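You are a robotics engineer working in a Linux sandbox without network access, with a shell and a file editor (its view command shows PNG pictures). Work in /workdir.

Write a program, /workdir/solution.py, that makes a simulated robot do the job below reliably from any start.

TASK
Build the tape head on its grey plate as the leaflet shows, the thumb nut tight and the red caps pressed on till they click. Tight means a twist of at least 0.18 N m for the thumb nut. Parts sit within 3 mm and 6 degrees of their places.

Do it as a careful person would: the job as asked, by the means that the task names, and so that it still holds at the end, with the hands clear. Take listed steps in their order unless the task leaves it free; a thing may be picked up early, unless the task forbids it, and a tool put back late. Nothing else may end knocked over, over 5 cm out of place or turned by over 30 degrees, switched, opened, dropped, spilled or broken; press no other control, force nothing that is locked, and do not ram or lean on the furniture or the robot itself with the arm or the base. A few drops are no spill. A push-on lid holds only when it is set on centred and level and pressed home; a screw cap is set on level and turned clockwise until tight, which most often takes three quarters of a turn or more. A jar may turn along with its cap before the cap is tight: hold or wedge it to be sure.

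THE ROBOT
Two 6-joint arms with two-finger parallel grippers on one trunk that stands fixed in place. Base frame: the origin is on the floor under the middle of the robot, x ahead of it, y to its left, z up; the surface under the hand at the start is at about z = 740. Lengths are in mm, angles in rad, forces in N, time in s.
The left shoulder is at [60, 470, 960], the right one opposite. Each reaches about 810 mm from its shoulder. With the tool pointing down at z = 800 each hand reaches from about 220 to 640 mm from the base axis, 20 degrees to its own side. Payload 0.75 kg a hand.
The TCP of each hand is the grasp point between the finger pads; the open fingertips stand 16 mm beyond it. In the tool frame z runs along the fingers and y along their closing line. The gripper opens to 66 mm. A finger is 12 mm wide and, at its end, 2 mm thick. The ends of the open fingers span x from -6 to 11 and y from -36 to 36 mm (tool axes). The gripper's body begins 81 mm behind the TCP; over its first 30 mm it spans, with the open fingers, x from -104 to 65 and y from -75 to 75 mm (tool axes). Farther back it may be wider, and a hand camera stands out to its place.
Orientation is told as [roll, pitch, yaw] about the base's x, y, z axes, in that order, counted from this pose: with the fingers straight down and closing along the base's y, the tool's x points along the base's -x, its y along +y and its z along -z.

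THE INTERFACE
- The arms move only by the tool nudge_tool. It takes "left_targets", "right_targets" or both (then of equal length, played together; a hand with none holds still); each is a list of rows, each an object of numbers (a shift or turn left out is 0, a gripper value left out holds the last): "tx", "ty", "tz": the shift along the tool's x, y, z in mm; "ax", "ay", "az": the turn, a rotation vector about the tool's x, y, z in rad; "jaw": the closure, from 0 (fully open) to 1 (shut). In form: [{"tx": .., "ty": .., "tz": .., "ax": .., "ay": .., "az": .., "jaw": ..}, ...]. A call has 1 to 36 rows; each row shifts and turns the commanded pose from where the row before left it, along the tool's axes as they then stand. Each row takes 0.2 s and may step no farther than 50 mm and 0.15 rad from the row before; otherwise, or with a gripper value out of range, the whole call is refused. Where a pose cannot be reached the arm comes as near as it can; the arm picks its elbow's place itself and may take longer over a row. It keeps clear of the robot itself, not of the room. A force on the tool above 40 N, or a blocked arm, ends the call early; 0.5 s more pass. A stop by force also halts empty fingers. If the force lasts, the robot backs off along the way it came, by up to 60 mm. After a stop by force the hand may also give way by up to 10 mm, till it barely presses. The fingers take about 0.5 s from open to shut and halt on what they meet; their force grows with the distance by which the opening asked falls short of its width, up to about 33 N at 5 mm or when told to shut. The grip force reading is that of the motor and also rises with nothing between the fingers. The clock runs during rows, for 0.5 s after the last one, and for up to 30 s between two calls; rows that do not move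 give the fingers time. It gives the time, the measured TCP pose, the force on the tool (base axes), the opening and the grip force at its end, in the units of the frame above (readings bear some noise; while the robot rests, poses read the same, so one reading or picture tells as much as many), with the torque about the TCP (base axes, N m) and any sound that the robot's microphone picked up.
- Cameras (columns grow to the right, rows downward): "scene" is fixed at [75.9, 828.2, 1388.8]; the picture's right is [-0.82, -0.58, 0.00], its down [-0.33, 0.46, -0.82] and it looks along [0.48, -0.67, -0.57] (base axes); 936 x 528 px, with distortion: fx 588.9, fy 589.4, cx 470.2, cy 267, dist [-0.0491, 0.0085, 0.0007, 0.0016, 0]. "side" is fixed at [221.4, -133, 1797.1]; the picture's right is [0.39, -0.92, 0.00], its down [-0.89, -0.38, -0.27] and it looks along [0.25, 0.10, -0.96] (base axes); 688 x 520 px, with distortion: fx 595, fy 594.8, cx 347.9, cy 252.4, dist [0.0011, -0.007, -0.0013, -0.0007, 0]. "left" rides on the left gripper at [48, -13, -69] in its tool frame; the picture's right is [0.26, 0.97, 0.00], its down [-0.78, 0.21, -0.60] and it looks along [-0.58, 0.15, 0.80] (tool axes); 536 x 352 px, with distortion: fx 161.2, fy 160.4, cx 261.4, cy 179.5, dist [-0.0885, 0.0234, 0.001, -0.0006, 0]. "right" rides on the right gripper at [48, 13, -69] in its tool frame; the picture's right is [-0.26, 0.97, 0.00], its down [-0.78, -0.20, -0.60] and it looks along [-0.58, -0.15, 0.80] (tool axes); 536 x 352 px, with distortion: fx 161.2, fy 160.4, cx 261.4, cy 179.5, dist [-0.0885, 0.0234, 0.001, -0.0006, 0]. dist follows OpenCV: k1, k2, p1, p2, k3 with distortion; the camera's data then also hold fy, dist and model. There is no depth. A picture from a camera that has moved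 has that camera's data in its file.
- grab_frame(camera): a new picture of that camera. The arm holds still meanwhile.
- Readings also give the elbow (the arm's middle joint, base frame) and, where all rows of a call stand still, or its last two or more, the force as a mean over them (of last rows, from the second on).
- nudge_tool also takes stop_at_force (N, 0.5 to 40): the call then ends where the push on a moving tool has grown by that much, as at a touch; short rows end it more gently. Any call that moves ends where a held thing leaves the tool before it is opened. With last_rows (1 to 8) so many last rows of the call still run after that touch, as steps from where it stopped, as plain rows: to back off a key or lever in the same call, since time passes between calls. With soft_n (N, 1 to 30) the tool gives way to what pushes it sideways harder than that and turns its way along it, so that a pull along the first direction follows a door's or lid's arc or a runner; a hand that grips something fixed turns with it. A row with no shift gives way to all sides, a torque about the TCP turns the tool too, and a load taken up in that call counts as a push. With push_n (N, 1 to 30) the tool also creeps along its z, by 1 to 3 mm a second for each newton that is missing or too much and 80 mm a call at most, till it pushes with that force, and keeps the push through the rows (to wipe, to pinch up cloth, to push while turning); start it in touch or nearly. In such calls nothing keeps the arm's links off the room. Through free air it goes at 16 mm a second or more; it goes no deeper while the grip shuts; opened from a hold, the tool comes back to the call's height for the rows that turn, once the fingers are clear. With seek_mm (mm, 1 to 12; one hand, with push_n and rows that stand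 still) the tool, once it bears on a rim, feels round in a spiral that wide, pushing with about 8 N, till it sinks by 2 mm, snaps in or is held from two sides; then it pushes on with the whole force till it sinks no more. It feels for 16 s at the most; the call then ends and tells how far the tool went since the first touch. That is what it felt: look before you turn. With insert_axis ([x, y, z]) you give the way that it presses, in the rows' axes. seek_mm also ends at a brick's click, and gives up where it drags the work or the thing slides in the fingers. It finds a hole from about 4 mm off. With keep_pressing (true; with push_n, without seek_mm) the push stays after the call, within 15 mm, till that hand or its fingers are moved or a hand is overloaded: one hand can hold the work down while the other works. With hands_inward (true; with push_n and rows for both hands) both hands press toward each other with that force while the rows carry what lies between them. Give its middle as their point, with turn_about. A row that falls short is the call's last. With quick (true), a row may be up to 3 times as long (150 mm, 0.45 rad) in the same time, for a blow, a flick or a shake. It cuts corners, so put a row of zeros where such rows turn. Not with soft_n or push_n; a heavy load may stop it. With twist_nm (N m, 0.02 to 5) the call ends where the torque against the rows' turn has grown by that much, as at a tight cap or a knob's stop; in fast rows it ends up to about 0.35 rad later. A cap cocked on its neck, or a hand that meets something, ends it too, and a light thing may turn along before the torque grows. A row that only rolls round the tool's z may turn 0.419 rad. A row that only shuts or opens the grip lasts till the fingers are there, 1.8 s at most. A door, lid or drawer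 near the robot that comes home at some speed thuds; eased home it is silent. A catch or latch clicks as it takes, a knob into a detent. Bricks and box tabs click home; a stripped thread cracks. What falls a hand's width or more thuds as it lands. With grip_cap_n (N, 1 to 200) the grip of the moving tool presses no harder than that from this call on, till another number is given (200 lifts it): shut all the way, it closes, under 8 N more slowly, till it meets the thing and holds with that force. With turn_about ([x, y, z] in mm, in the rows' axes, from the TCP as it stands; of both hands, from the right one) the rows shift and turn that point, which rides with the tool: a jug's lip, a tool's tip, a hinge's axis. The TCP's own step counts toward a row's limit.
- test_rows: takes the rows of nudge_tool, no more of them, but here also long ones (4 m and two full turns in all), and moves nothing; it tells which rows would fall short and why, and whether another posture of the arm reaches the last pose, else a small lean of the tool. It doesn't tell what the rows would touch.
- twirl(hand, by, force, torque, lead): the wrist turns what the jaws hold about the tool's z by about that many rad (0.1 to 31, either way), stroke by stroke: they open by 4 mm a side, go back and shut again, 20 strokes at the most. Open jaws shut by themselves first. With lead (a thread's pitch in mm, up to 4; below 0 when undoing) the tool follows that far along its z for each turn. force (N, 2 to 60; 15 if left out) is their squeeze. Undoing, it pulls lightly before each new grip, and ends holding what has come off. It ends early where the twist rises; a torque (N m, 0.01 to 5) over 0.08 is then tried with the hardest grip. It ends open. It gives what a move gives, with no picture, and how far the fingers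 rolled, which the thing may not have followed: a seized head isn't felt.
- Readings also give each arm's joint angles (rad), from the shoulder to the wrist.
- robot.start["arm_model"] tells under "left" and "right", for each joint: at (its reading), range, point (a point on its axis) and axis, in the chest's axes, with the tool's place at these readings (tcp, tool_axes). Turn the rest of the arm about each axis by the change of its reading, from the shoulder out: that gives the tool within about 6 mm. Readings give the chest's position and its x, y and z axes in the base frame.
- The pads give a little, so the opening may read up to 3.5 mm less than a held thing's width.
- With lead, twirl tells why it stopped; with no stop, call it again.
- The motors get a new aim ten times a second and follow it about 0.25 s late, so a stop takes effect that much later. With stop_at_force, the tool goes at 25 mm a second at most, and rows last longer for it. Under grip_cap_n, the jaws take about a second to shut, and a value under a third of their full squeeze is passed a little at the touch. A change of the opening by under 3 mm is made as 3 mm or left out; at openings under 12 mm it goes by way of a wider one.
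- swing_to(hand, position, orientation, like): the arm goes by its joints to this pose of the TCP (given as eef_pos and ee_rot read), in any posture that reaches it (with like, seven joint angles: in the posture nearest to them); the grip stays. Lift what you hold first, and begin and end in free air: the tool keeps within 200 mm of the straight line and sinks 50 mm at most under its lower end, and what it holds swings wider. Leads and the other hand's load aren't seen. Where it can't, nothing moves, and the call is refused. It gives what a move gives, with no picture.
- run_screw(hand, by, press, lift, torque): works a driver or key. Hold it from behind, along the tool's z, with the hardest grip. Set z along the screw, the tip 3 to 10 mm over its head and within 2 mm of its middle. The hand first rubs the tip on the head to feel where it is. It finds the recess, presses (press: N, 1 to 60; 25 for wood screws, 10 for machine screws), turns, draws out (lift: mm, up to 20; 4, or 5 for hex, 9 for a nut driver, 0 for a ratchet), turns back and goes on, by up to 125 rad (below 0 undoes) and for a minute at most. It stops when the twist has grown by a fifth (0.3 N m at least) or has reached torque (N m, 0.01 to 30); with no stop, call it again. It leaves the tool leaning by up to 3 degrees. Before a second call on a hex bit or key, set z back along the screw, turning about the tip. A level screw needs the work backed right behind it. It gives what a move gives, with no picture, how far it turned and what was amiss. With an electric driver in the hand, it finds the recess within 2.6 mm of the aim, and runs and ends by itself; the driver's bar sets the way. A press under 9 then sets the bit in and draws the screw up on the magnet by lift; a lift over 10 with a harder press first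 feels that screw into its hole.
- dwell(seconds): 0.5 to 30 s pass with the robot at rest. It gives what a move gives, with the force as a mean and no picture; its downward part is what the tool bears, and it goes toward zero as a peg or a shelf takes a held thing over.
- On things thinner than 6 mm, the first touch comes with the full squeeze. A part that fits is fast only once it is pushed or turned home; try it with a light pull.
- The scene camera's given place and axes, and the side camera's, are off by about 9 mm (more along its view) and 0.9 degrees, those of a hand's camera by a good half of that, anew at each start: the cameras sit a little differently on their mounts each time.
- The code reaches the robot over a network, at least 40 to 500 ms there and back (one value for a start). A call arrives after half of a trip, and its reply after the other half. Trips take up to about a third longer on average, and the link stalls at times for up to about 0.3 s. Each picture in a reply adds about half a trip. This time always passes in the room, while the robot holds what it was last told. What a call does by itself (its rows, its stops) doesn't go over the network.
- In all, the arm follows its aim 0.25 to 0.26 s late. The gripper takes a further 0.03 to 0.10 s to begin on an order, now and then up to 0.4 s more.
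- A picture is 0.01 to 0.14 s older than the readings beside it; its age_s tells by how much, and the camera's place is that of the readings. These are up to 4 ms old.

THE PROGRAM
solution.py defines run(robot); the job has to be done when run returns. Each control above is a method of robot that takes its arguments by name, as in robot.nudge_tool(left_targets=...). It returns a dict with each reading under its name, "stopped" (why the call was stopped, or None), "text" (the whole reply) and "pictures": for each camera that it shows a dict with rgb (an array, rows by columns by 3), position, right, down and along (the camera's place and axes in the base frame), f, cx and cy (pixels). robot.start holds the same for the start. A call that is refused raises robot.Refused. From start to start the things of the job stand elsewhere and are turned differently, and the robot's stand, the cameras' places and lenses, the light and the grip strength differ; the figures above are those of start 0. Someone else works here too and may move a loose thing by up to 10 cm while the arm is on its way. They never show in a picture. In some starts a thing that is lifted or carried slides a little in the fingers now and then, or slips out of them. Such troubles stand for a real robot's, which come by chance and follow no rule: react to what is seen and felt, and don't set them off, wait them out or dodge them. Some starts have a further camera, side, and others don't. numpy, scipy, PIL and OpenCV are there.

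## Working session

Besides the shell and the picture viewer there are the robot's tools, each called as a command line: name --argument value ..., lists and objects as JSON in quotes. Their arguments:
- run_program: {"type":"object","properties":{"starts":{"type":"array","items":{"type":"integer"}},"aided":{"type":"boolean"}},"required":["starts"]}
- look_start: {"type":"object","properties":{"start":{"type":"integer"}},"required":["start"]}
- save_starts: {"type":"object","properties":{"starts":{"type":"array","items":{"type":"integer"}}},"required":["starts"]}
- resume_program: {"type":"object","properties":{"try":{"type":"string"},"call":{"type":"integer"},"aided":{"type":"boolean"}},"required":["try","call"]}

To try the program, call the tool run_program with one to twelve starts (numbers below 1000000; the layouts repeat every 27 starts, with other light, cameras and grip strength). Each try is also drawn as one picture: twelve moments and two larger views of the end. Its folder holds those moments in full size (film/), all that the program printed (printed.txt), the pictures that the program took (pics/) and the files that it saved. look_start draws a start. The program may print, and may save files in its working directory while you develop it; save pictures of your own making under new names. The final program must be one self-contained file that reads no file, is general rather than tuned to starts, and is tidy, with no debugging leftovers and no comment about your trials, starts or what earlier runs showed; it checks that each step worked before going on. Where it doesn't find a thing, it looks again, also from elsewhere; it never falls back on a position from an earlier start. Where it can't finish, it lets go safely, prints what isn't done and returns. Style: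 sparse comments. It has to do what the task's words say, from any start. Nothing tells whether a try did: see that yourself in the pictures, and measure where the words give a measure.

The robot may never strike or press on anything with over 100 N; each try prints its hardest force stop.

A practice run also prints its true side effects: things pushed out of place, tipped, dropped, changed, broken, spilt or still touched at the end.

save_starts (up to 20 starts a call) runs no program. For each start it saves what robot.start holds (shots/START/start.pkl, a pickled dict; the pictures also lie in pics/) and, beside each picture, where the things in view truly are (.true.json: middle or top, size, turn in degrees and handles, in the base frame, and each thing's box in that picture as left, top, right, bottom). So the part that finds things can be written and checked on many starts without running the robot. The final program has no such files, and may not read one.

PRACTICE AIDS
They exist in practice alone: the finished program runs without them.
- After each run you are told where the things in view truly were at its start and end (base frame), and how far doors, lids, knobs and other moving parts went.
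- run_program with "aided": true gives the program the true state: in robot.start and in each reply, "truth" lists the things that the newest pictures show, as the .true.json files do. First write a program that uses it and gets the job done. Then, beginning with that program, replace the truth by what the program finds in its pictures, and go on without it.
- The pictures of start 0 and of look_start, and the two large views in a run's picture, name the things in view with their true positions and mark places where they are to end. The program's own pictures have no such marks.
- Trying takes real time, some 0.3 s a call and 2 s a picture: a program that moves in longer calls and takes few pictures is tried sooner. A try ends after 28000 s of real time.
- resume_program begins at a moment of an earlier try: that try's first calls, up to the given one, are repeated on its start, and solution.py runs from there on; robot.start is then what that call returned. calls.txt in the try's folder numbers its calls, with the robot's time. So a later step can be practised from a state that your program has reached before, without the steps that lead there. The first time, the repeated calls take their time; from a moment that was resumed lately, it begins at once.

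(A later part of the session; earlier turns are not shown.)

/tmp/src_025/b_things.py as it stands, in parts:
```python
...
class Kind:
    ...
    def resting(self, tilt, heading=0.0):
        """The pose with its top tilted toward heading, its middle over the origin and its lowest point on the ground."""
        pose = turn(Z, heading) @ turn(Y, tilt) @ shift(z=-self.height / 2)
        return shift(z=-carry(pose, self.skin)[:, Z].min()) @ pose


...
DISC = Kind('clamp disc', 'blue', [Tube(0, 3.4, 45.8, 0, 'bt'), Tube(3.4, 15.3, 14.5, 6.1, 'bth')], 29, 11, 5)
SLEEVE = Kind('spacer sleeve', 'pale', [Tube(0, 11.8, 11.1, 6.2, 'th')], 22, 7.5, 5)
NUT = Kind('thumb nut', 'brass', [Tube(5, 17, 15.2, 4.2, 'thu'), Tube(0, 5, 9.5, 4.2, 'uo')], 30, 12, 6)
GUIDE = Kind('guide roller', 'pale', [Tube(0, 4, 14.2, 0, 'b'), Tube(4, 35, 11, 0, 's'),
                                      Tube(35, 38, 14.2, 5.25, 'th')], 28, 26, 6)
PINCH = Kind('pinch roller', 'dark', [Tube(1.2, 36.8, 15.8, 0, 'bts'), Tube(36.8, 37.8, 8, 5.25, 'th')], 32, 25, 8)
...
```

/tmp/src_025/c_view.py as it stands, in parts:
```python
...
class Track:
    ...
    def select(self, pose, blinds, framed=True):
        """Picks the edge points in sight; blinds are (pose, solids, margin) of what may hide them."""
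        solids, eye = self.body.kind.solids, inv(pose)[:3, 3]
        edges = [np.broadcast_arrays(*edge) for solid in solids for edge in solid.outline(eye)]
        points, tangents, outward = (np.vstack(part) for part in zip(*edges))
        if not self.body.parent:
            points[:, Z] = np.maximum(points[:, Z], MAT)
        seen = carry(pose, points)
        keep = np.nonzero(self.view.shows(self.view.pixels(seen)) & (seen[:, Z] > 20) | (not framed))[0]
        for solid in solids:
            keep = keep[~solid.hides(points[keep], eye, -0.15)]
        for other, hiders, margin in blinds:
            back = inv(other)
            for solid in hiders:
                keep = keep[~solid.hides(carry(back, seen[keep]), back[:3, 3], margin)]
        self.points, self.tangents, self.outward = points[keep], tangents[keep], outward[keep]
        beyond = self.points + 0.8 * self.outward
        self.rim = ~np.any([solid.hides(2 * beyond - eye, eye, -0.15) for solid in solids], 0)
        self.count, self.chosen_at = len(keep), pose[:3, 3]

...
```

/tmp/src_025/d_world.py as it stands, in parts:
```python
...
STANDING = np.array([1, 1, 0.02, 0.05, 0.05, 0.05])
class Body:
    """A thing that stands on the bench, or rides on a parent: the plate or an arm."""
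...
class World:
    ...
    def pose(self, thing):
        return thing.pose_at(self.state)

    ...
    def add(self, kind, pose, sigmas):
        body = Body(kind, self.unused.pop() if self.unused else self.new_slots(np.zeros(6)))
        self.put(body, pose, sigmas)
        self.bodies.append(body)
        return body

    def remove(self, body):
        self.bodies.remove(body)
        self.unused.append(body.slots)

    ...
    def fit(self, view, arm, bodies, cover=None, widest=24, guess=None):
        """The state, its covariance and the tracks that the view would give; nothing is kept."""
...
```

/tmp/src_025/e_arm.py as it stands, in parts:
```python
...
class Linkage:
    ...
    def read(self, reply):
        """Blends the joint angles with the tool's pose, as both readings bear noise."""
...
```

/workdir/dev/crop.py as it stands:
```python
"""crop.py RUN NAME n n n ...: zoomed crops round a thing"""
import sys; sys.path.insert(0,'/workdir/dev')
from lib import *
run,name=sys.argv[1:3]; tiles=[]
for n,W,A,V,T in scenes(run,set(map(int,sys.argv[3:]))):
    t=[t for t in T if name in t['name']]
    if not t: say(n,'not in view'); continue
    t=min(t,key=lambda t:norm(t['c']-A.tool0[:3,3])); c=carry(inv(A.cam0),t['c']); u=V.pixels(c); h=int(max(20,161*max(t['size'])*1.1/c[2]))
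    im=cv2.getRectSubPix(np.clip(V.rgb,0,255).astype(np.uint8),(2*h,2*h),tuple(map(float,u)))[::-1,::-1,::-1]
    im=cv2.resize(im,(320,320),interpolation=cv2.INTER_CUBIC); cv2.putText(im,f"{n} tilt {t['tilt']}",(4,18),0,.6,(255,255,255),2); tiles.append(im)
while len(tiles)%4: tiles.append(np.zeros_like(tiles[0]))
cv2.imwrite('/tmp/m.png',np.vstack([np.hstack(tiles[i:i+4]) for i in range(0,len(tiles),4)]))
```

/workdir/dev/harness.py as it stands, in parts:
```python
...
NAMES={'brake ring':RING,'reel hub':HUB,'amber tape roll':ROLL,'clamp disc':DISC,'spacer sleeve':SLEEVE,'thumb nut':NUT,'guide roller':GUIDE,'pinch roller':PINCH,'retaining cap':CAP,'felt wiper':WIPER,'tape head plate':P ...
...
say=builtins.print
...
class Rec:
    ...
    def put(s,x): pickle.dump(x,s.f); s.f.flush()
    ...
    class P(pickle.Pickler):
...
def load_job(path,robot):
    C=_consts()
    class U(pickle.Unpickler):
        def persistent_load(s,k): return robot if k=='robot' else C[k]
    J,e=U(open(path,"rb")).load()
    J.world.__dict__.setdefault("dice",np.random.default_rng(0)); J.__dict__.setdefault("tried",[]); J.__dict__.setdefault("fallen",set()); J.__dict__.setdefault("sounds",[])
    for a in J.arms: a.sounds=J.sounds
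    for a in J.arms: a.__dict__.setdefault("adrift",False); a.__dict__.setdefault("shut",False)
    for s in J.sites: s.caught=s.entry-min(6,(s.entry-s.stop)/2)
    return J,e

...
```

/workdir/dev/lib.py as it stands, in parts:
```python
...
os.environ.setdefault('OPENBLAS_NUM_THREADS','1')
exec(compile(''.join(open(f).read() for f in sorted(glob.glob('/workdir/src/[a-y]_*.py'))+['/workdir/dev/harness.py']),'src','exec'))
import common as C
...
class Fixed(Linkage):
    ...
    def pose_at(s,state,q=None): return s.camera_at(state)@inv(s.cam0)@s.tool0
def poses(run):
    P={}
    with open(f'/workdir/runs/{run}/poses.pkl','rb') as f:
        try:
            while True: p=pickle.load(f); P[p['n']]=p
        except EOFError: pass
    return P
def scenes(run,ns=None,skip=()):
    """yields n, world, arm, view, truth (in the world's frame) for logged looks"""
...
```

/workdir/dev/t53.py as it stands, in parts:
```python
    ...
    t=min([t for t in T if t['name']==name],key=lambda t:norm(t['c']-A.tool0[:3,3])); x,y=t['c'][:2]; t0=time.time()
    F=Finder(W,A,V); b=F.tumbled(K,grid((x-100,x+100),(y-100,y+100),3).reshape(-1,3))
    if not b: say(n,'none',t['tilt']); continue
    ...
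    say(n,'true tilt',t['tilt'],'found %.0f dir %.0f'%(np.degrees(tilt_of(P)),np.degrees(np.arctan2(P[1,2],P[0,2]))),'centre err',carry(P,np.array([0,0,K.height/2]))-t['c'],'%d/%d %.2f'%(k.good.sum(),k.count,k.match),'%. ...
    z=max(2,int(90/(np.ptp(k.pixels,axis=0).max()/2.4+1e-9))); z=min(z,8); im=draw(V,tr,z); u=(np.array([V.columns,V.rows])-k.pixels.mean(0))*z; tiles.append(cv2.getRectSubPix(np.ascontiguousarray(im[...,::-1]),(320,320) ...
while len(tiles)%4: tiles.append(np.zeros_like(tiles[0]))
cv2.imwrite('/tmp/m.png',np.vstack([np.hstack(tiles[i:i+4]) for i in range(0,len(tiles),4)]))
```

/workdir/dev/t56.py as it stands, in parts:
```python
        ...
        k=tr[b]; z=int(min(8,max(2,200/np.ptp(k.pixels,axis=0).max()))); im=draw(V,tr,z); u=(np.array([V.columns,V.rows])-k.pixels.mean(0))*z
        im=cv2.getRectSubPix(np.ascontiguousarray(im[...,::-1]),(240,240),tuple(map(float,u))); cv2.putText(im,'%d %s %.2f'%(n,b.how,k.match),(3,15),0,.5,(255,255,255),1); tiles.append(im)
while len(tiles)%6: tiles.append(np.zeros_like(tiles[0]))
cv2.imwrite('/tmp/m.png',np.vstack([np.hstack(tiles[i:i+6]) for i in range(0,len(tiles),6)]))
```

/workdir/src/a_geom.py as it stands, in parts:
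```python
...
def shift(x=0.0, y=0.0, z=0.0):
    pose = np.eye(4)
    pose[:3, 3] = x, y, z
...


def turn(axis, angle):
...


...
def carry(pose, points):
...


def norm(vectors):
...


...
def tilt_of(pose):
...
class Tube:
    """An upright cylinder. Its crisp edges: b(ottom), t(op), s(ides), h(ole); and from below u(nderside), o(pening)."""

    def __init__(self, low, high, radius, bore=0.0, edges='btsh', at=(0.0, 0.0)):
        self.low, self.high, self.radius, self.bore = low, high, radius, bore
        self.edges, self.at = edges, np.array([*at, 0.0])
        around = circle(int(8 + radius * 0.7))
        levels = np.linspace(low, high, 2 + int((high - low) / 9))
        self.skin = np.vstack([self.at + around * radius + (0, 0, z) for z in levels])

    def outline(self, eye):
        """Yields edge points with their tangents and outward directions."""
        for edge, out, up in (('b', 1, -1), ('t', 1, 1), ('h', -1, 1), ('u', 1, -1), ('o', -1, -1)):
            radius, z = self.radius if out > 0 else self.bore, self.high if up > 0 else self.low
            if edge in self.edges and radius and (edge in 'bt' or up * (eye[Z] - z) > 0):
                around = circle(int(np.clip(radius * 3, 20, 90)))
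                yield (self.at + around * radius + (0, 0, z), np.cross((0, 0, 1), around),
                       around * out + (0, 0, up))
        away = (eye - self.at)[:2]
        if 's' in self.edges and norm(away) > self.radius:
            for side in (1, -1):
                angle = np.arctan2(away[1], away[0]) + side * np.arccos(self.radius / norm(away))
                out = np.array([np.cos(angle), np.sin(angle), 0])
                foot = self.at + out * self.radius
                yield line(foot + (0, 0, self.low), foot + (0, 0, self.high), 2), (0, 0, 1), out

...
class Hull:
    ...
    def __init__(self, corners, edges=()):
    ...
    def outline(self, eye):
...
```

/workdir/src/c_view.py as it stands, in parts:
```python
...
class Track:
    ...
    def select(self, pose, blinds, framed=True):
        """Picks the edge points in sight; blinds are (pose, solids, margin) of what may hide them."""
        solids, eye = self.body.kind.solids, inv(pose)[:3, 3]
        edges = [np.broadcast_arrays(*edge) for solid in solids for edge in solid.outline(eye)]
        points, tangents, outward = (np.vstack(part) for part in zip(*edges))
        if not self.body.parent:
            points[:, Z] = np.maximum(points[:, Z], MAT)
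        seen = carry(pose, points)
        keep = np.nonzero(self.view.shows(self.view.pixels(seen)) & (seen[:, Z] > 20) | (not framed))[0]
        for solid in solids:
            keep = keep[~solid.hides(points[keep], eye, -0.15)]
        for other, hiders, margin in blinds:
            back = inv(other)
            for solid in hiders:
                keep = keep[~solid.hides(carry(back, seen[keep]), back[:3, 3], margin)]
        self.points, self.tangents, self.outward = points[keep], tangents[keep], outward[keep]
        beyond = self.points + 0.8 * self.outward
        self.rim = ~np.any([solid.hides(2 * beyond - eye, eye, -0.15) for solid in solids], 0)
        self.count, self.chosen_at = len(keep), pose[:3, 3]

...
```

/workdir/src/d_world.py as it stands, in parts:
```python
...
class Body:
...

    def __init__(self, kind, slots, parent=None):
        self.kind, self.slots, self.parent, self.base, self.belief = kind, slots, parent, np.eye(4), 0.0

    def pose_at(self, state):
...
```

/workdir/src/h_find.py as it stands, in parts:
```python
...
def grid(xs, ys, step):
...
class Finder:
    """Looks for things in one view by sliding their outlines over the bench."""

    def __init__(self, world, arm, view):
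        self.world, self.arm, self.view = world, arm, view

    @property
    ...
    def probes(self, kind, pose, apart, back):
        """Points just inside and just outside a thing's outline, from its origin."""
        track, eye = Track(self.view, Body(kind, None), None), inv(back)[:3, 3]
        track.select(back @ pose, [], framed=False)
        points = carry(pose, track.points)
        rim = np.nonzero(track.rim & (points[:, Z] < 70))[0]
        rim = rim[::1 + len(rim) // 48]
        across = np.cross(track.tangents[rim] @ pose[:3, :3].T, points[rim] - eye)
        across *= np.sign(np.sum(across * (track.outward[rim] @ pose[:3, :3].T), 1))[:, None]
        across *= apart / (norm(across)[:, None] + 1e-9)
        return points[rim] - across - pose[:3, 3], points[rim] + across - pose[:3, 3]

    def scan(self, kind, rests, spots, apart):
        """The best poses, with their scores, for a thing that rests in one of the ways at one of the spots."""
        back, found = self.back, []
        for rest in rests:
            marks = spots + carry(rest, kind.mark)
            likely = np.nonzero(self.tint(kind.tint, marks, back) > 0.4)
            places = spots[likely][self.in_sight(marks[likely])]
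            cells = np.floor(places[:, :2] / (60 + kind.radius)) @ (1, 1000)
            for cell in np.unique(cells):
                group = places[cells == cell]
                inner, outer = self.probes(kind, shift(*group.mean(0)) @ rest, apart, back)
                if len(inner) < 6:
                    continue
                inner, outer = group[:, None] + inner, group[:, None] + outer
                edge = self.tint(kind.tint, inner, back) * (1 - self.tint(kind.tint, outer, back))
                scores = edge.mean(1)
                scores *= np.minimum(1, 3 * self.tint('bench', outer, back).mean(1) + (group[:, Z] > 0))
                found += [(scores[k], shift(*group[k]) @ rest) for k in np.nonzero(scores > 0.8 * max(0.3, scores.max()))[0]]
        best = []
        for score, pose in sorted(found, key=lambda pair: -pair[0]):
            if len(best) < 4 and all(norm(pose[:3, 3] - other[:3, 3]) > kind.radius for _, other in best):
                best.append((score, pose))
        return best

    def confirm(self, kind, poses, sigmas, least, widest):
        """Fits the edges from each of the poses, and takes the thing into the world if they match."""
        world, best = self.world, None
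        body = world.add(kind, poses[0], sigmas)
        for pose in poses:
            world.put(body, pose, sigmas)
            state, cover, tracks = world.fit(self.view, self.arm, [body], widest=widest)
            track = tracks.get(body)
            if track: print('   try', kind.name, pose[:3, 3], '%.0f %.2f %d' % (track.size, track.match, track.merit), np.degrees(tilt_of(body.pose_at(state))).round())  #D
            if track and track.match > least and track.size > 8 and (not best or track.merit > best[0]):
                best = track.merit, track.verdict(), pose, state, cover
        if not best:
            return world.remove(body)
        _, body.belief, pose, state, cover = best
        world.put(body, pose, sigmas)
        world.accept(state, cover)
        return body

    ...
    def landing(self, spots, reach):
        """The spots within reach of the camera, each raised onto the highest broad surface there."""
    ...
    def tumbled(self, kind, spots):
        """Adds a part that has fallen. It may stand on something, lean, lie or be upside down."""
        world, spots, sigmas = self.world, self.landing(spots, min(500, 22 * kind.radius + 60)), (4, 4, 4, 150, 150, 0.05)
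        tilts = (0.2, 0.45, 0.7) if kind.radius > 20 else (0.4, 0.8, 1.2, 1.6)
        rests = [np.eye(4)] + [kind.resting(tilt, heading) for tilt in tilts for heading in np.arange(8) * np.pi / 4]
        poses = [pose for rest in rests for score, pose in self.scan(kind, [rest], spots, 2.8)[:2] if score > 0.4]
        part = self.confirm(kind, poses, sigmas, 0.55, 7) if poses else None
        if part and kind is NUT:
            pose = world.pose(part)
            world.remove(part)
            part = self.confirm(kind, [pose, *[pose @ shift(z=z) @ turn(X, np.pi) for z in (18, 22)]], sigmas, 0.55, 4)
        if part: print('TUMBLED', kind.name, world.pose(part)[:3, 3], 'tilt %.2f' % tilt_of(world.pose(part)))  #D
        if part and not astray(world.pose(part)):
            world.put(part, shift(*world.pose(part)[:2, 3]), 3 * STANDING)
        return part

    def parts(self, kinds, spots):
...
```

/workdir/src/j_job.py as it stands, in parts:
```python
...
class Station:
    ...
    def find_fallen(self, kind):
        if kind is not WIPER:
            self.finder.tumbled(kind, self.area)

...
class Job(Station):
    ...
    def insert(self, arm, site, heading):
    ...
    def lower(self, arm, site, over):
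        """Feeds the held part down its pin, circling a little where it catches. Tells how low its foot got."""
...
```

View /tmp/m.png

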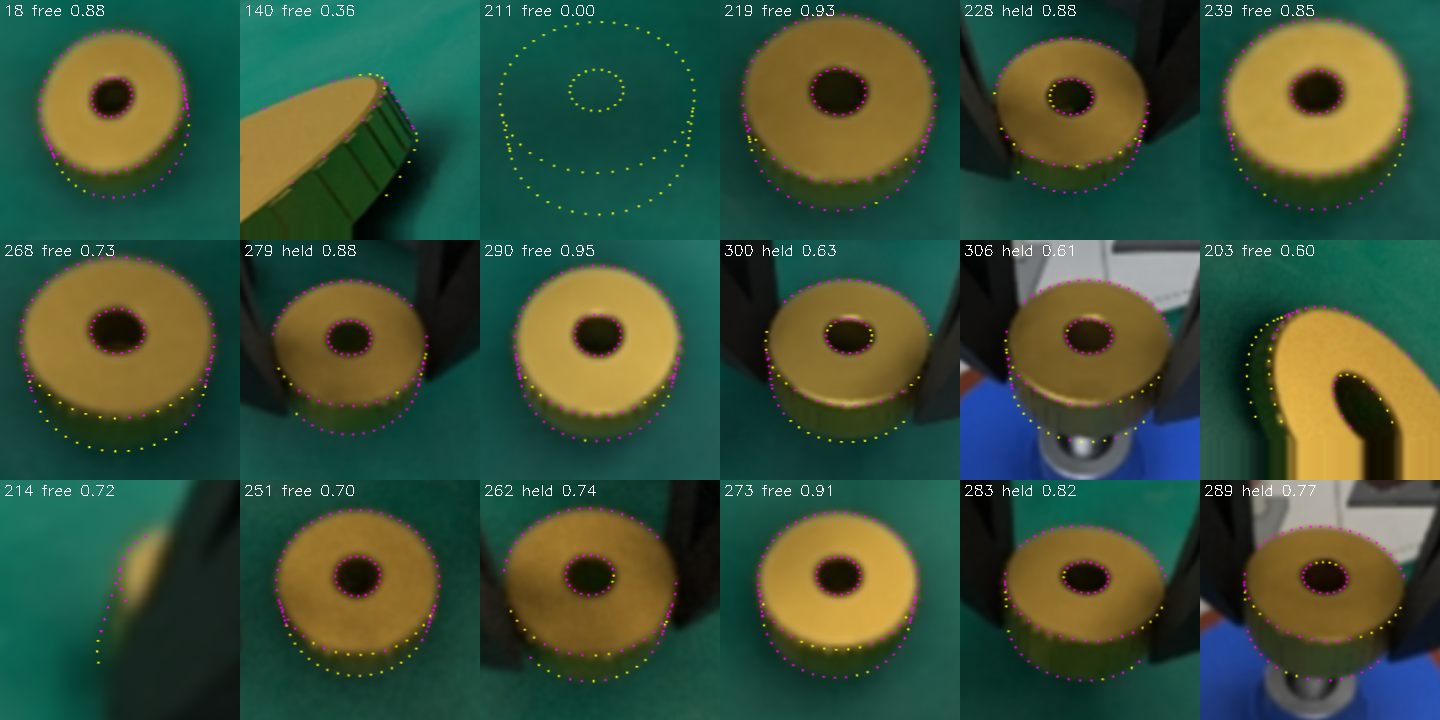

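```bash
cd /workdir && python3 - <<'E'
def sub(path, old, new, n=1):
    s=open(path).read()
    assert s.count(old)==n, (path, old, s.count(old))
    open(path,'w').write(s.replace(old,new))
A='src/a_geom.py'
sub(A,'''    """An upright cylinder. Its crisp edges: b(ottom), t(op), s(ides), h(ole); and from below u(nderside), o(pening)."""''',
'''    """An upright cylinder. Its edges: b(ottom), t(op), s(ides), h(ole), u(nder hole); faint ones in capitals."""''')
sub(A,'''    def outline(self, eye):
        """Yields edge points with their tangents and outward directions."""
        for edge, out, up in (('b', 1, -1), ('t', 1, 1), ('h', -1, 1), ('u', 1, -1), ('o', -1, -1)):
''','''    def outline(self, eye, faint):
        """Yields edge points with their tangents and outward directions."""
        edges = self.edges.lower() if faint else self.edges
        for edge, out, up in (('b', 1, -1), ('t', 1, 1), ('h', -1, 1), ('u', -1, -1)):
''')
sub(A,'''            if edge in self.edges and radius and (edge in 'bt' or up * (eye[Z] - z) > 0):''','''            if edge in edges and radius and (out > 0 or up * (eye[Z] - z) > 0):''')
sub(A,'''if 's' in self.edges and norm''','''if 's' in edges and norm''')
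sub(A,'''    def outline(self, eye):
        for a, b''','''    def outline(self, eye, faint):
        for a, b''')
B='src/b_things.py'
sub(B,"[Tube(0, 11.8, 11.1, 6.2, 'th')]","[Tube(0, 11.8, 11.1, 6.2, 'thBSU')]")
sub(B,"[Tube(5, 17, 15.2, 4.2, 'thu'), Tube(0, 5, 9.5, 4.2, 'uo')]","[Tube(5, 17, 15.2, 4.2, 'thBS'), Tube(0, 5, 9.5, 4.2, 'BSU')]")
sub(B,"""[Tube(0, 4, 14.2, 0, 'b'), Tube(4, 35, 11, 0, 's'),
                                      Tube(35, 38, 14.2, 5.25, 'th')]""","""[Tube(0, 4, 14.2, 0, 'bT'), Tube(4, 35, 11, 0, 's'),
                                      Tube(35, 38, 14.2, 5.25, 'thB')]""")
sub('src/c_view.py','solid.outline(eye)]','solid.outline(eye, self.body.fallen)]')
sub('src/d_world.py','''    def __init__(self, kind, slots, parent=None):
        self.kind, self.slots, self.parent, self.base, self.belief = kind, slots, parent, np.eye(4), 0.0
''','''    def __init__(self, kind, slots, parent=None, fallen=False):
        self.kind, self.slots, self.parent, self.fallen = kind, slots, parent, fallen
        self.base, self.belief = np.eye(4), 0.0
''')
H='src/h_find.py'
sub(H,'''    def __init__(self, world, arm, view):
        self.world, self.arm, self.view = world, arm, view
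''','''    def __init__(self, world, arm, view, fallen=False):
        self.world, self.arm, self.view, self.fallen = world, arm, view, fallen
''')
sub(H,'Body(kind, None), None)','Body(kind, None, fallen=self.fallen), None)')
sub(H,'''        body = world.add(kind, poses[0], sigmas)
''','''        body = world.add(kind, poses[0], sigmas)
        body.fallen = self.fallen
''')
sub(H,'''            world.put(part, shift(*world.pose(part)[:2, 3]), 3 * STANDING)
''','''            world.put(part, shift(*world.pose(part)[:2, 3]), 3 * STANDING)
            part.fallen = False
''')
sub('src/j_job.py','''            self.finder.tumbled(kind, self.area)''','''            Finder(self.world, self.finder.arm, self.finder.view, fallen=True).tumbled(kind, self.area)''')
sub('dev/harness.py','    for a in J.arms: a.sounds=J.sounds\n','    for a in J.arms: a.sounds=J.sounds\n    for b in J.world.bodies+[a.jaws for a in J.arms]: b.__dict__.setdefault("fallen",False)\n')
sub('dev/t53.py','F=Finder(W,A,V);','F=Finder(W,A,V,True);')
sub('dev/t53.py','''(320,320)''','''(240,240)''')
sub('dev/t53.py','''int(90/''','''int(70/''')
sub('dev/t53.py','''while len(tiles)%4: tiles.append(np.zeros_like(tiles[0]))
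cv2.imwrite('/tmp/m.png',np.vstack([np.hstack(tiles[i:i+4]) for i in range(0,len(tiles),4)]))''','''while len(tiles)%6: tiles.append(np.zeros_like(tiles[0]))
cv2.imwrite('/tmp/m.png',np.vstack([np.hstack(tiles[i:i+6]) for i in range(0,len(tiles),6)]))''')
E
python3 dev/t53.py 027_start128 "thumb nut" 300 303 306 309 326 329 332 349 352 355 363 371 390 423 436 469 | cut -c1-110
```

```text
300 true tilt 90 found 91 dir -179 centre err [-0.4   1.31  3.57] 86/117 0.88 1.0s
303 true tilt 90 found 44 dir 5 centre err [-2.4   1.94  2.29] 44/107 0.57 0.9s
306 true tilt 90 found 91 dir 180 centre err [-1.    0.75  3.56] 76/111 0.72 0.9s
309 none 90
326 true tilt 90 found 23 dir -108 centre err [-1.14  2.31 -2.42] 50/99 0.63 1.0s
329 true tilt 90 found 41 dir -87 centre err [-1.46  3.16 -0.94] 55/104 0.72 1.0s
332 none 90
349 none 90
352 none 90
355 true tilt 90 found 96 dir -148 centre err [-0.09  3.41  2.94] 57/95 0.65 1.0s
363 none 90
371 true tilt 90 found 95 dir -149 centre err [-2.16  2.59  4.68] 51/78 0.75 0.9s
390 true tilt 90 found 96 dir 40 centre err [-5.55 -1.14  0.51] 41/98 0.65 1.0s
423 true tilt 90 found 96 dir 40 centre err [-5.4  -1.14  0.33] 43/98 0.65 1.0s
436 true tilt 90 found 4 dir -4 centre err [-4.61 -0.48 -2.23] 45/99 0.57 0.7s
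469 true tilt 90 found 93 dir -142 centre err [-1.15  1.02  2.9 ] 77/105 0.65 0.7s
```

View /tmp/m.png

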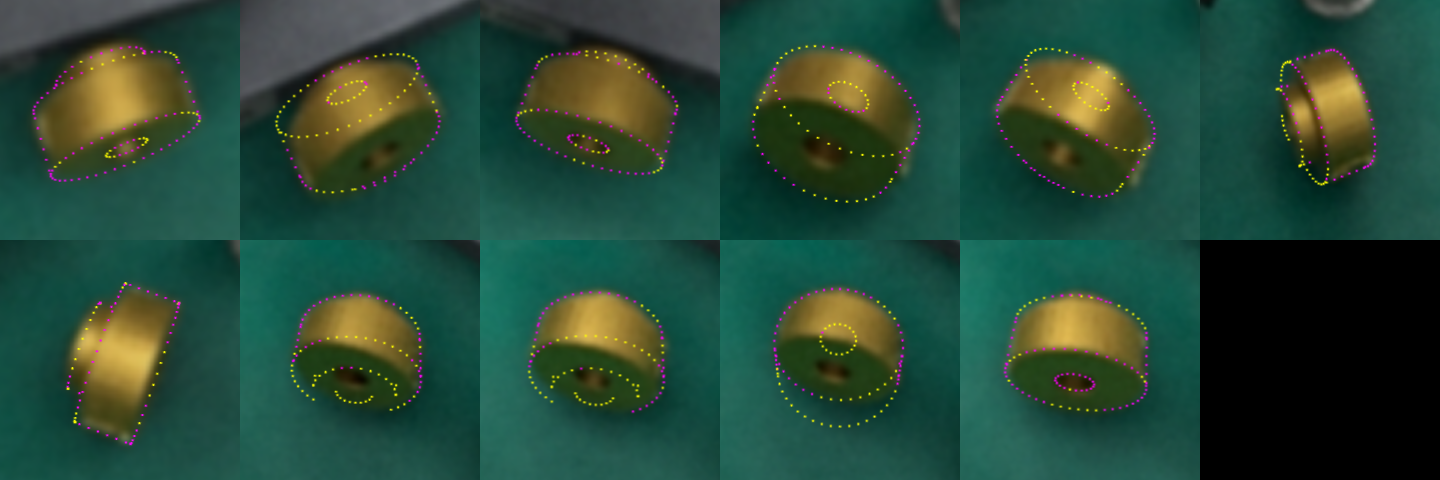

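```bash
cd /workdir && python3 - <<'E'
s=open('src/h_find.py').read()
a=s.index('        world, spots, sigmas = self.world, self.landing('); b=s.index("        if part: print('TUMBLED'")
s=s[:a]+'''        world, spots, sigmas = self.world, self.landing(spots, min(500, 22 * kind.radius + 60)), (2, 2, 2, 120, 120, 0.05)
        tilts = np.arange(4 if kind.radius > 20 else 13 if kind is NUT else 7) * np.pi / 12
        rests = [kind.resting(tilt, heading) for tilt in tilts
                 for heading in np.linspace(0, 2 * np.pi, 1 + int(20 * np.sin(tilt)), endpoint=False)]
        found = sorted((pair for rest in rests for pair in self.scan(kind, [rest], spots, 2.8)[:2]), key=lambda pair: -pair[0])
        poses = [pose for score, pose in found[:NTOP] if score > 0.4]
        part = self.confirm(kind, poses, sigmas, 0.5, 5) if poses else None
'''+s[b:]
s=s.replace('found[:NTOP]','found[:50]')
open('src/h_find.py','w').write(s)
E
python3 dev/t53.py 027_start128 "thumb nut" 300 303 306 309 326 329 332 349 352 355 363 371 390 423 436 469 | cut -c1-110
```

```text
300 true tilt 90 found 90 dir 1 centre err [-5.01  0.97  0.98] 59/96 0.70 2.1s
303 true tilt 90 found 48 dir 5 centre err [-2.15  0.85 -1.47] 48/111 0.58 1.9s
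306 true tilt 90 found 95 dir -1 centre err [-4.76  0.9   2.96] 46/97 0.71 1.8s
309 none 90
326 true tilt 90 found 26 dir -121 centre err [-0.37  2.14 -2.33] 45/99 0.57 2.1s
329 true tilt 90 found 42 dir -79 centre err [-1.71  3.48 -1.44] 58/107 0.67 2.0s
332 true tilt 90 found 88 dir -65 centre err [-3.94  5.7   0.81] 56/96 0.67 2.0s
349 none 90
352 true tilt 90 found 16 dir 73 centre err [-4.95 -2.84 -5.28] 43/98 0.47 1.9s
355 none 90
363 true tilt 90 found 120 dir 28 centre err [-7.42 -1.72  2.55] 37/99 0.55 1.9s
371 true tilt 90 found 12 dir 178 centre err [-4.04 -1.19 -4.52] 42/95 0.49 2.1s
390 true tilt 90 found 89 dir 35 centre err [-4.79 -0.49  0.34] 41/95 0.67 2.0s
423 true tilt 90 found 90 dir 33 centre err [-4.86 -0.66  0.16] 45/95 0.66 1.9s
436 true tilt 90 found 88 dir 31 centre err [-5.58 -1.05  0.77] 52/95 0.74 2.0s
469 true tilt 90 found 96 dir 48 centre err [-4.23 -1.57 -0.06] 41/97 0.66 1.9s
```

View /tmp/m.png

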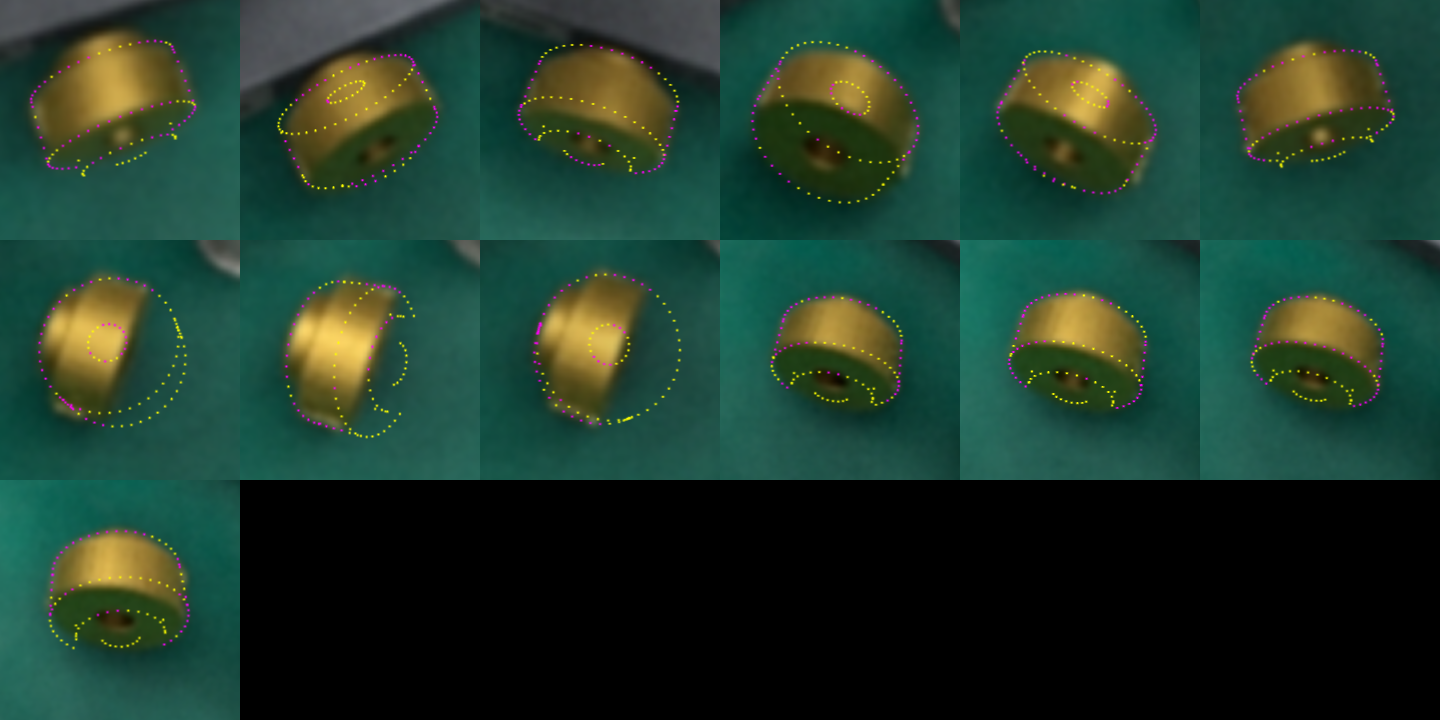

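```bash
cd /workdir && python3 - <<'E'
def sub(path, old, new, n=1):
    s=open(path).read()
    assert s.count(old)==n, (path, old, s.count(old))
    open(path,'w').write(s.replace(old,new))
H='src/h_find.py'
sub(H,'''"""Points just inside and just outside a thing's outline, from its origin."""''','''"""Points just inside and just outside a thing's outline."""''')
sub(H,'''        return points[rim] - across - pose[:3, 3], points[rim] + across - pose[:3, 3]''','''        return points[rim] - across, points[rim] + across''')
sub(H,'''                inner, outer = group[:, None] + inner, group[:, None] + outer
''','''                inner, outer = (group[:, None] - group.mean(0) + points for points in (inner, outer))
''')
E
python3 dev/t53.py 027_start128 "thumb nut" 300 303 306 309 326 329 332 349 352 355 363 371 390 423 436 469 | cut -c1-110
```

```text
300 true tilt 90 found 90 dir 0 centre err [-4.84  1.18  0.65] 59/96 0.70 2.3s
303 true tilt 90 found 87 dir -1 centre err [-4.21  0.79 -0.22] 60/96 0.57 1.9s
306 true tilt 90 found 88 dir -0 centre err [-4.72  0.94  0.07] 61/95 0.69 2.3s
309 true tilt 90 found 89 dir 175 centre err [-0.27  0.45  1.53] 51/99 0.59 2.4s
326 true tilt 90 found 93 dir 116 centre err [-0.86  0.33 -0.44] 70/100 0.66 2.4s
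329 true tilt 90 found 89 dir -66 centre err [-3.68  5.72  0.89] 59/97 0.59 2.2s
332 true tilt 90 found 26 dir 138 centre err [-1.77  3.57 -2.6 ] 52/91 0.54 2.1s
349 true tilt 90 found 89 dir 30 centre err [-4.51 -2.11 -0.92] 49/89 0.62 1.9s
352 true tilt 90 found 96 dir -151 centre err [-0.29  2.4   1.13] 67/119 0.64 1.8s
355 true tilt 90 found 91 dir -151 centre err [-1.07  1.07  0.07] 54/91 0.66 2.3s
363 true tilt 90 found 98 dir -148 centre err [-1.36  2.78  3.65] 69/89 0.82 2.0s
371 true tilt 90 found 93 dir -149 centre err [-2.13  2.06  2.45] 71/119 0.62 2.1s
390 true tilt 90 found 93 dir -152 centre err [-1.07  1.94  0.74] 72/107 0.50 2.1s
423 true tilt 90 found 92 dir -151 centre err [-1.28  1.37  1.46] 75/105 0.63 2.0s
436 true tilt 90 found 92 dir -151 centre err [-1.47  1.35  1.22] 74/103 0.63 2.0s
469 true tilt 90 found 92 dir -142 centre err [-0.9   1.57  1.56] 79/106 0.63 2.2s
```

View /tmp/m.png

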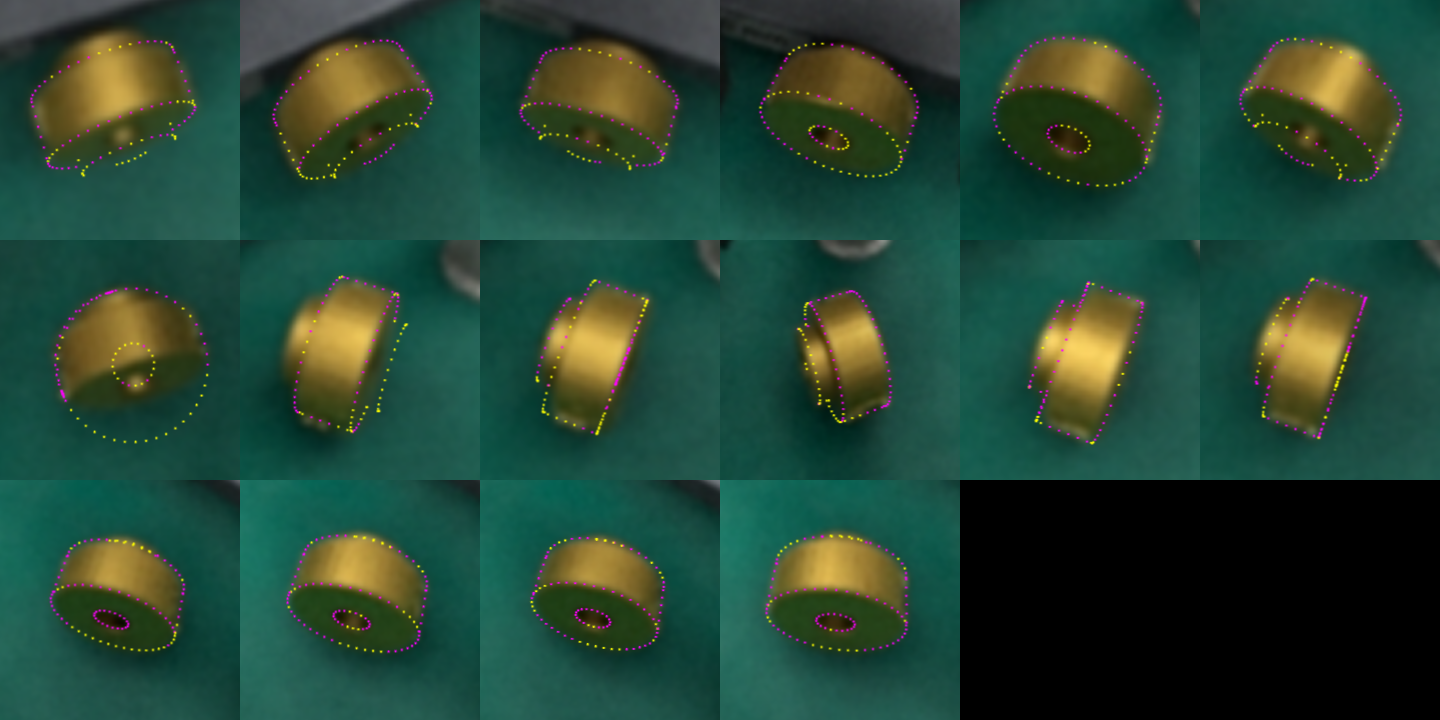

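```bash
cd /workdir && python3 - <<'E'
def sub(path, old, new, n=1):
    s=open(path).read()
    assert s.count(old)==n, (path, old, s.count(old))
    open(path,'w').write(s.replace(old,new))
sub('src/c_view.py','if not self.body.parent:','if not self.body.parent and not self.body.fallen:')
sub('src/h_find.py',"""        if part: print('TUMBLED'""","""        if part and kind is NUT:
            pose = world.pose(part)
            world.remove(part)
            part = self.confirm(kind, [pose, pose @ shift(z=22) @ turn(X, np.pi)], sigmas, 0.5, 4)
        if part: print('TUMBLED'""")
E
cat > dev/t57.py <<'E'
"""fit the nut's dimensions on lying views"""
import sys; sys.path.insert(0,'/workdir/dev')
from lib import *
import lib; lib.print=lambda *a,**k:None
dirs={300:180,303:180,306:180,326:116,329:116,349:-150,352:-150,355:-150,363:-150,371:-150,390:-150,436:-150,469:-142}
S=list(scenes('027_start128',set(dirs),skip=('thumb nut',)))
def score(lo,R,r,b0,hi=17):
    NUT.solids=[Tube(lo,hi,R,4.2,'thBS'),Tube(b0,lo,r,4.2,'BSU')]; tot=[];E=[]
    for n,W,A,V,T in S:
        t=[t for t in T if 'nut' in t['name']][0]
        b=W.add(NUT,shift(*t['c'])@turn(Z,np.radians(dirs[n]))@turn(Y,np.pi/2)@shift(z=-8),(2,2,2,60,60,.05)); b.fallen=True
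        st,_,tr=W.fit(V,A,[b],widest=5); tot.append(tr[b].good.mean()); E.append(carry(b.pose_at(st),np.array([0,0,8.]))[2]); W.remove(b)
    return np.mean(tot),np.mean(E)
say([t for t in S[0][4] if 'nut' in t['name']])
base=dict(lo=5,R=15.2,r=9.5,b0=0)
for k,vs in dict(lo=(4,4.5,5,5.5,6,7),R=(14.6,15,15.4,15.8),r=(8,8.5,9,9.5,10,10.5),b0=(-1,0,.5,1,1.5)).items():
    res={v:score(**{**base,k:v}) for v in vs}; say(k,{v:np.round(x,2).tolist() for v,x in res.items()}); base[k]=max(res,key=lambda v:res[v][0])
E
python3 dev/t57.py; python3 dev/t53.py 027_start128 "thumb nut" 300 303 306 309 326 329 332 349 352 355 363 371 390 423 436 469 | cut -c1-110
```

```text
[{'name': 'thumb nut', 'centre': [400.0, 138.0, 755.0], 'size': [30.0, 30.0, 17.0], 'yaw': 90.0, 'tilt': 90, 'foot_top_z': [736.0, 774.0], 'c': array([400.33, 138.12,  15.  ])}]
lo {4: [0.62, 15.04], 4.5: [0.65, 14.94], 5: [0.71, 15.09], 5.5: [0.74, 15.32], 6: [0.71, 15.83], 7: [0.61, 15.97]}
R {14.6: [0.69, 15.97], 15: [0.73, 15.51], 15.4: [0.73, 15.15], 15.8: [0.71, 14.29]}
r {8: [0.7, 16.41], 8.5: [0.72, 16.22], 9: [0.73, 15.89], 9.5: [0.73, 15.51], 10: [0.72, 15.26], 10.5: [0.68, 15.06]}
b0 {-1: [0.66, 15.08], 0: [0.73, 15.89], 0.5: [0.72, 16.5], 1: [0.66, 16.48], 1.5: [0.64, 16.2]}
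300 true tilt 90 found 90 dir -180 centre err [0.3  0.95 0.3 ] 86/118 0.88 2.1s
303 true tilt 90 found 91 dir -180 centre err [-0.03  1.36  0.89] 85/113 0.82 1.9s
306 true tilt 90 found 91 dir -180 centre err [-0.2   0.83  1.12] 93/113 0.86 2.0s
309 true tilt 90 found 91 dir 180 centre err [-0.03  0.67  0.73] 70/108 0.66 2.0s
326 true tilt 90 found 94 dir 116 centre err [-1.01  0.49  0.11] 79/106 0.72 1.8s
329 true tilt 90 found 91 dir 115 centre err [-2.08  1.72  2.14] 80/111 0.78 1.6s
332 true tilt 90 found 91 dir 117 centre err [-1.73  1.08  0.75] 83/115 0.74 1.7s
349 true tilt 90 found 90 dir -151 centre err [-0.46  0.35 -0.67] 72/117 0.73 1.8s
352 true tilt 90 found 80 dir 34 centre err [-5.6   0.82  3.33] 71/119 0.71 1.9s
355 true tilt 90 found 90 dir -152 centre err [-1.39  0.73 -0.31] 81/122 0.69 2.0s
363 true tilt 90 found 98 dir -148 centre err [-1.53  2.63  3.53] 57/81 0.82 1.8s
371 true tilt 90 found 97 dir -148 centre err [-1.89  2.8   4.8 ] 55/80 0.77 1.9s
390 true tilt 90 found 92 dir -151 centre err [-1.1   1.99  0.48] 86/110 0.67 2.0s
423 true tilt 90 found 92 dir -150 centre err [-1.29  1.46  1.09] 87/109 0.77 2.0s
436 true tilt 90 found 92 dir -150 centre err [-1.51  1.39  1.01] 82/107 0.73 2.0s
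469 true tilt 90 found 92 dir -142 centre err [-0.7   1.72  0.87] 87/109 0.73 1.9s
```

```bash
cd /workdir && sed -i "s/Tube(5, 17, 15.2, 4.2, 'thBS'), Tube(0, 5, 9.5, 4.2, 'BSU')/Tube(5.4, 17, 15.2, 4.2, 'thBS'), Tube(0, 5.4, 9.3, 4.2, 'BSU')/" src/b_things.py && sed -i 's/shift(z=22) @ turn(X, np.pi)/shift(z=22.4) @ turn(X, np.pi)/' src/h_find.py && cat > dev/t58.py <<'E'
"""t58.py RUN NAME [max dist] [step]: tumbled finder over the whole area on all logged looks with the thing near and not held"""
import sys; sys.path.insert(0,'/workdir/dev')
from lib import *
import lib; lib.print=lambda *a,**k:None
run,name=sys.argv[1:3]; K=NAMES[name]; far=float(sys.argv[3]); step=int(sys.argv[4]); P=poses(run); out=[]; k=0
area=grid((250,780),(-420,660),3).reshape(-1,3)
for n,W,A,V,T in scenes(run,None,skip=(K.name,)):
    ts=[t for t in T if t['name']==name]
    if not ts or any(b[3]=='held' for b in P[n]['bodies']) or any(b[1]==K.name and b[3]=='on' for b in P[n]['bodies']) or not any(b[1]=='wall' for b in P[n]['bodies']): continue
    t=min(ts,key=lambda t:norm(t['c']-A.tool0[:3,3])); d=norm(t['c']-A.cam0[:3,3])
    if d>far: continue
    k+=1
    if k%step: continue
    t0=time.time(); b=Finder(W,A,V,True).tumbled(K,area)
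    if not b: out.append('%d d%.0f t%d none'%(n,d,t['tilt'])); continue
    Q=W.pose(b); e=norm(carry(Q,np.array([0,0,K.height/2]))-t['c'])
    out.append('%d d%.0f t%d>%.0f e%.0f%s'%(n,d,t['tilt'],np.degrees(tilt_of(Q)),e,'!!' if e>8 or abs(t['tilt']-np.degrees(tilt_of(Q)))>12 else ''))
say(run,name,' | '.join(out),'%.1fs'%(time.time()-t0))
E
(python3 dev/t58.py 022_start128 "thumb nut" 200 1; python3 dev/t58.py 026_start124 "thumb nut" 300 2 ) > /tmp/a.txt & (python3 dev/t58.py 026_start124 "reel hub" 300 1; python3 dev/t58.py 026_start124 "amber tape roll" 300 1;  python3 dev/t58.py 022_start121 "thumb nut" 200 1; python3 dev/t58.py 022_start126 "thumb nut" 200 1) > /tmp/b.txt; wait; cat /tmp/a.txt /tmp/b.txt; python3 dev/crop.py 027_start128 nut 456 >/dev/null; grep -B3 -A1 "TUMBLED thumb nut \[36[0-9.]* 27" runs/027_start128/debug.txt | cut -c1-140 | head -8; grep -n "thumb nut \[ *36[0-9.]* *2[78]" runs/027_start128/debug.txt | head -3
```

```text
022_start128 thumb nut 16 d181 t0 none | 133 d164 t0 none | 136 d138 t0 none | 215 d174 t0>0 e3 | 222 d192 t0>0 e4 | 252 d123 t0>0 e3 | 255 d94 t0>0 e3 | 267 d194 t46>44 e3 | 271 d130 t46>45 e3 | 274 d99 t46>45 e3 | 340 d192 t180 none | 346 d136 t180>177 e3 | 349 d105 t180>178 e3 | 371 d129 t180>27 e22!! | 391 d155 t180>27 e29!! 3.8s
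026_start124 thumb nut 18 d198 t0>0 e2 | 140 d93 t0 none | 178 d76 t0 none | 211 d164 t0 none | 216 d145 t0>0 e6 | 235 d146 t0>0 e2 | 242 d116 t0>0 e2 4.5s
026_start124 reel hub 7 d281 t0>0 e7 | 9 d238 t0>0 e9!! | 11 d193 t0 none | 24 d204 t0>0 e4 | 27 d183 t0 none | 60 d245 t0 none | 63 d148 t0>0 e5 | 66 d115 t0>0 e5 3.5s
026_start124 amber tape roll 11 d214 t0>0 e16!! | 24 d280 t0>0 e9!! | 27 d266 t0>0 e12!! | 63 d297 t0 none | 66 d281 t0 none | 104 d148 t0>0 e8 | 107 d115 t0>0 e8 2.6s
022_start121 thumb nut 170 d99 t0 none | 209 d155 t0 none | 212 d129 t0 none | 229 d166 t0 none | 265 d141 t0>0 e1 | 268 d109 t0>0 e1 | 286 d140 t0>0 e2 | 290 d129 t0>0 e2 | 293 d99 t0>0 e1 3.2s
022_start126 thumb nut 192 d174 t0 none | 195 d156 t0 none | 210 d127 t0>0 e2 | 214 d168 t0 none | 217 d152 t0 none | 248 d133 t0>0 e1 | 251 d99 t0>0 e2 | 269 d136 t0>0 e1 | 273 d133 t0>0 e1 | 276 d103 t0>0 e2 5.6s
   try thumb nut [365.1  273.85   0.65] 19 0.83 19 32.0
   try thumb nut [373.09 277.93  16.26] 2 0.00 -16 150.0
   try thumb nut [374.86 278.84  19.72] 4 0.34 5 148.0
TUMBLED thumb nut [365.08 273.84   0.62] tilt 0.56
PLAN thumb nut 1.4 left 0.75 False 5.947511459846199 (array([375.2, 300. ]), np.float64(0.0)) -1.0946222070018399
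--
   try thumb nut [350.99 286.    15.69] 6 0.29 -12 92.0
   try thumb nut [362.33 277.     1.19] 12 0.83 9 31.0
305:   try thumb nut [363.27  47.72  18.05] 60 0.47 -53 176.0
1184:   try thumb nut [363.   279.99   0.  ] 7 0.17 -14 4.0
1188:   try thumb nut [360.66 277.65   3.7 ] 24 0.91 28 32.0
```

```bash
cd /workdir && grep -E "^(44[0-9]|45[0-9]) look|^FORGET" runs/027_start128/debug.txt | cut -c1-220 | sed -n '12,24p'; python3 -c "
import cv2,glob,numpy as np
f=[x for x in sorted(glob.glob('runs/027_start128/o04[45]*.jpg'))]; print(f)
ims=[cv2.resize(cv2.imread(x),None,fx=.6,fy=.6) for x in f[-4:]]
cv2.imwrite('/tmp/m.png',np.vstack([np.hstack(ims[:2]),np.hstack(ims[2:])]))"
```

```text
FORGET thumb nut [359.35  45.94] False
FORGET thumb nut [358.76  45.73] False
FORGET thumb nut [361.39  46.13] False
FORGET thumb nut [356.84  42.42] False
FORGET thumb nut [359.16  46.36] False
FORGET thumb nut [359.91  46.37] False
FORGET thumb nut [359.28  45.28] False
FORGET thumb nut [359.87  46.24] False
FORGET thumb nut [360.29  48.34] False
FORGET thumb nut [359.03  43.43] False
440 look left [ 0.13 -0.02  0.07 -0.57 -0.6   0.  ] plate:84/0.73 leaflet:22/0.67 wall:8/0.73 roller:38/0.97 roller:34/0.98 roller:60/1.00 roll:51/0.23 disc:25/0.92 hub:40/0.26 nut:35/0.52
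443 look left [-0.13 -0.19  0.73  1.01 -0.96  0.31] plate:76/0.61 leaflet:13/0.05 wall:7/0.70 roller:39/1.00 roller:41/0.96 roller:58/0.97 roll:19/0.00 hub:20/0.66 nut:37/0.35
FORGET thumb nut [359.32  49.15] False
['runs/027_start128/o0440.jpg', 'runs/027_start128/o0443.jpg', 'runs/027_start128/o0452.jpg', 'runs/027_start128/o0456.jpg']
```

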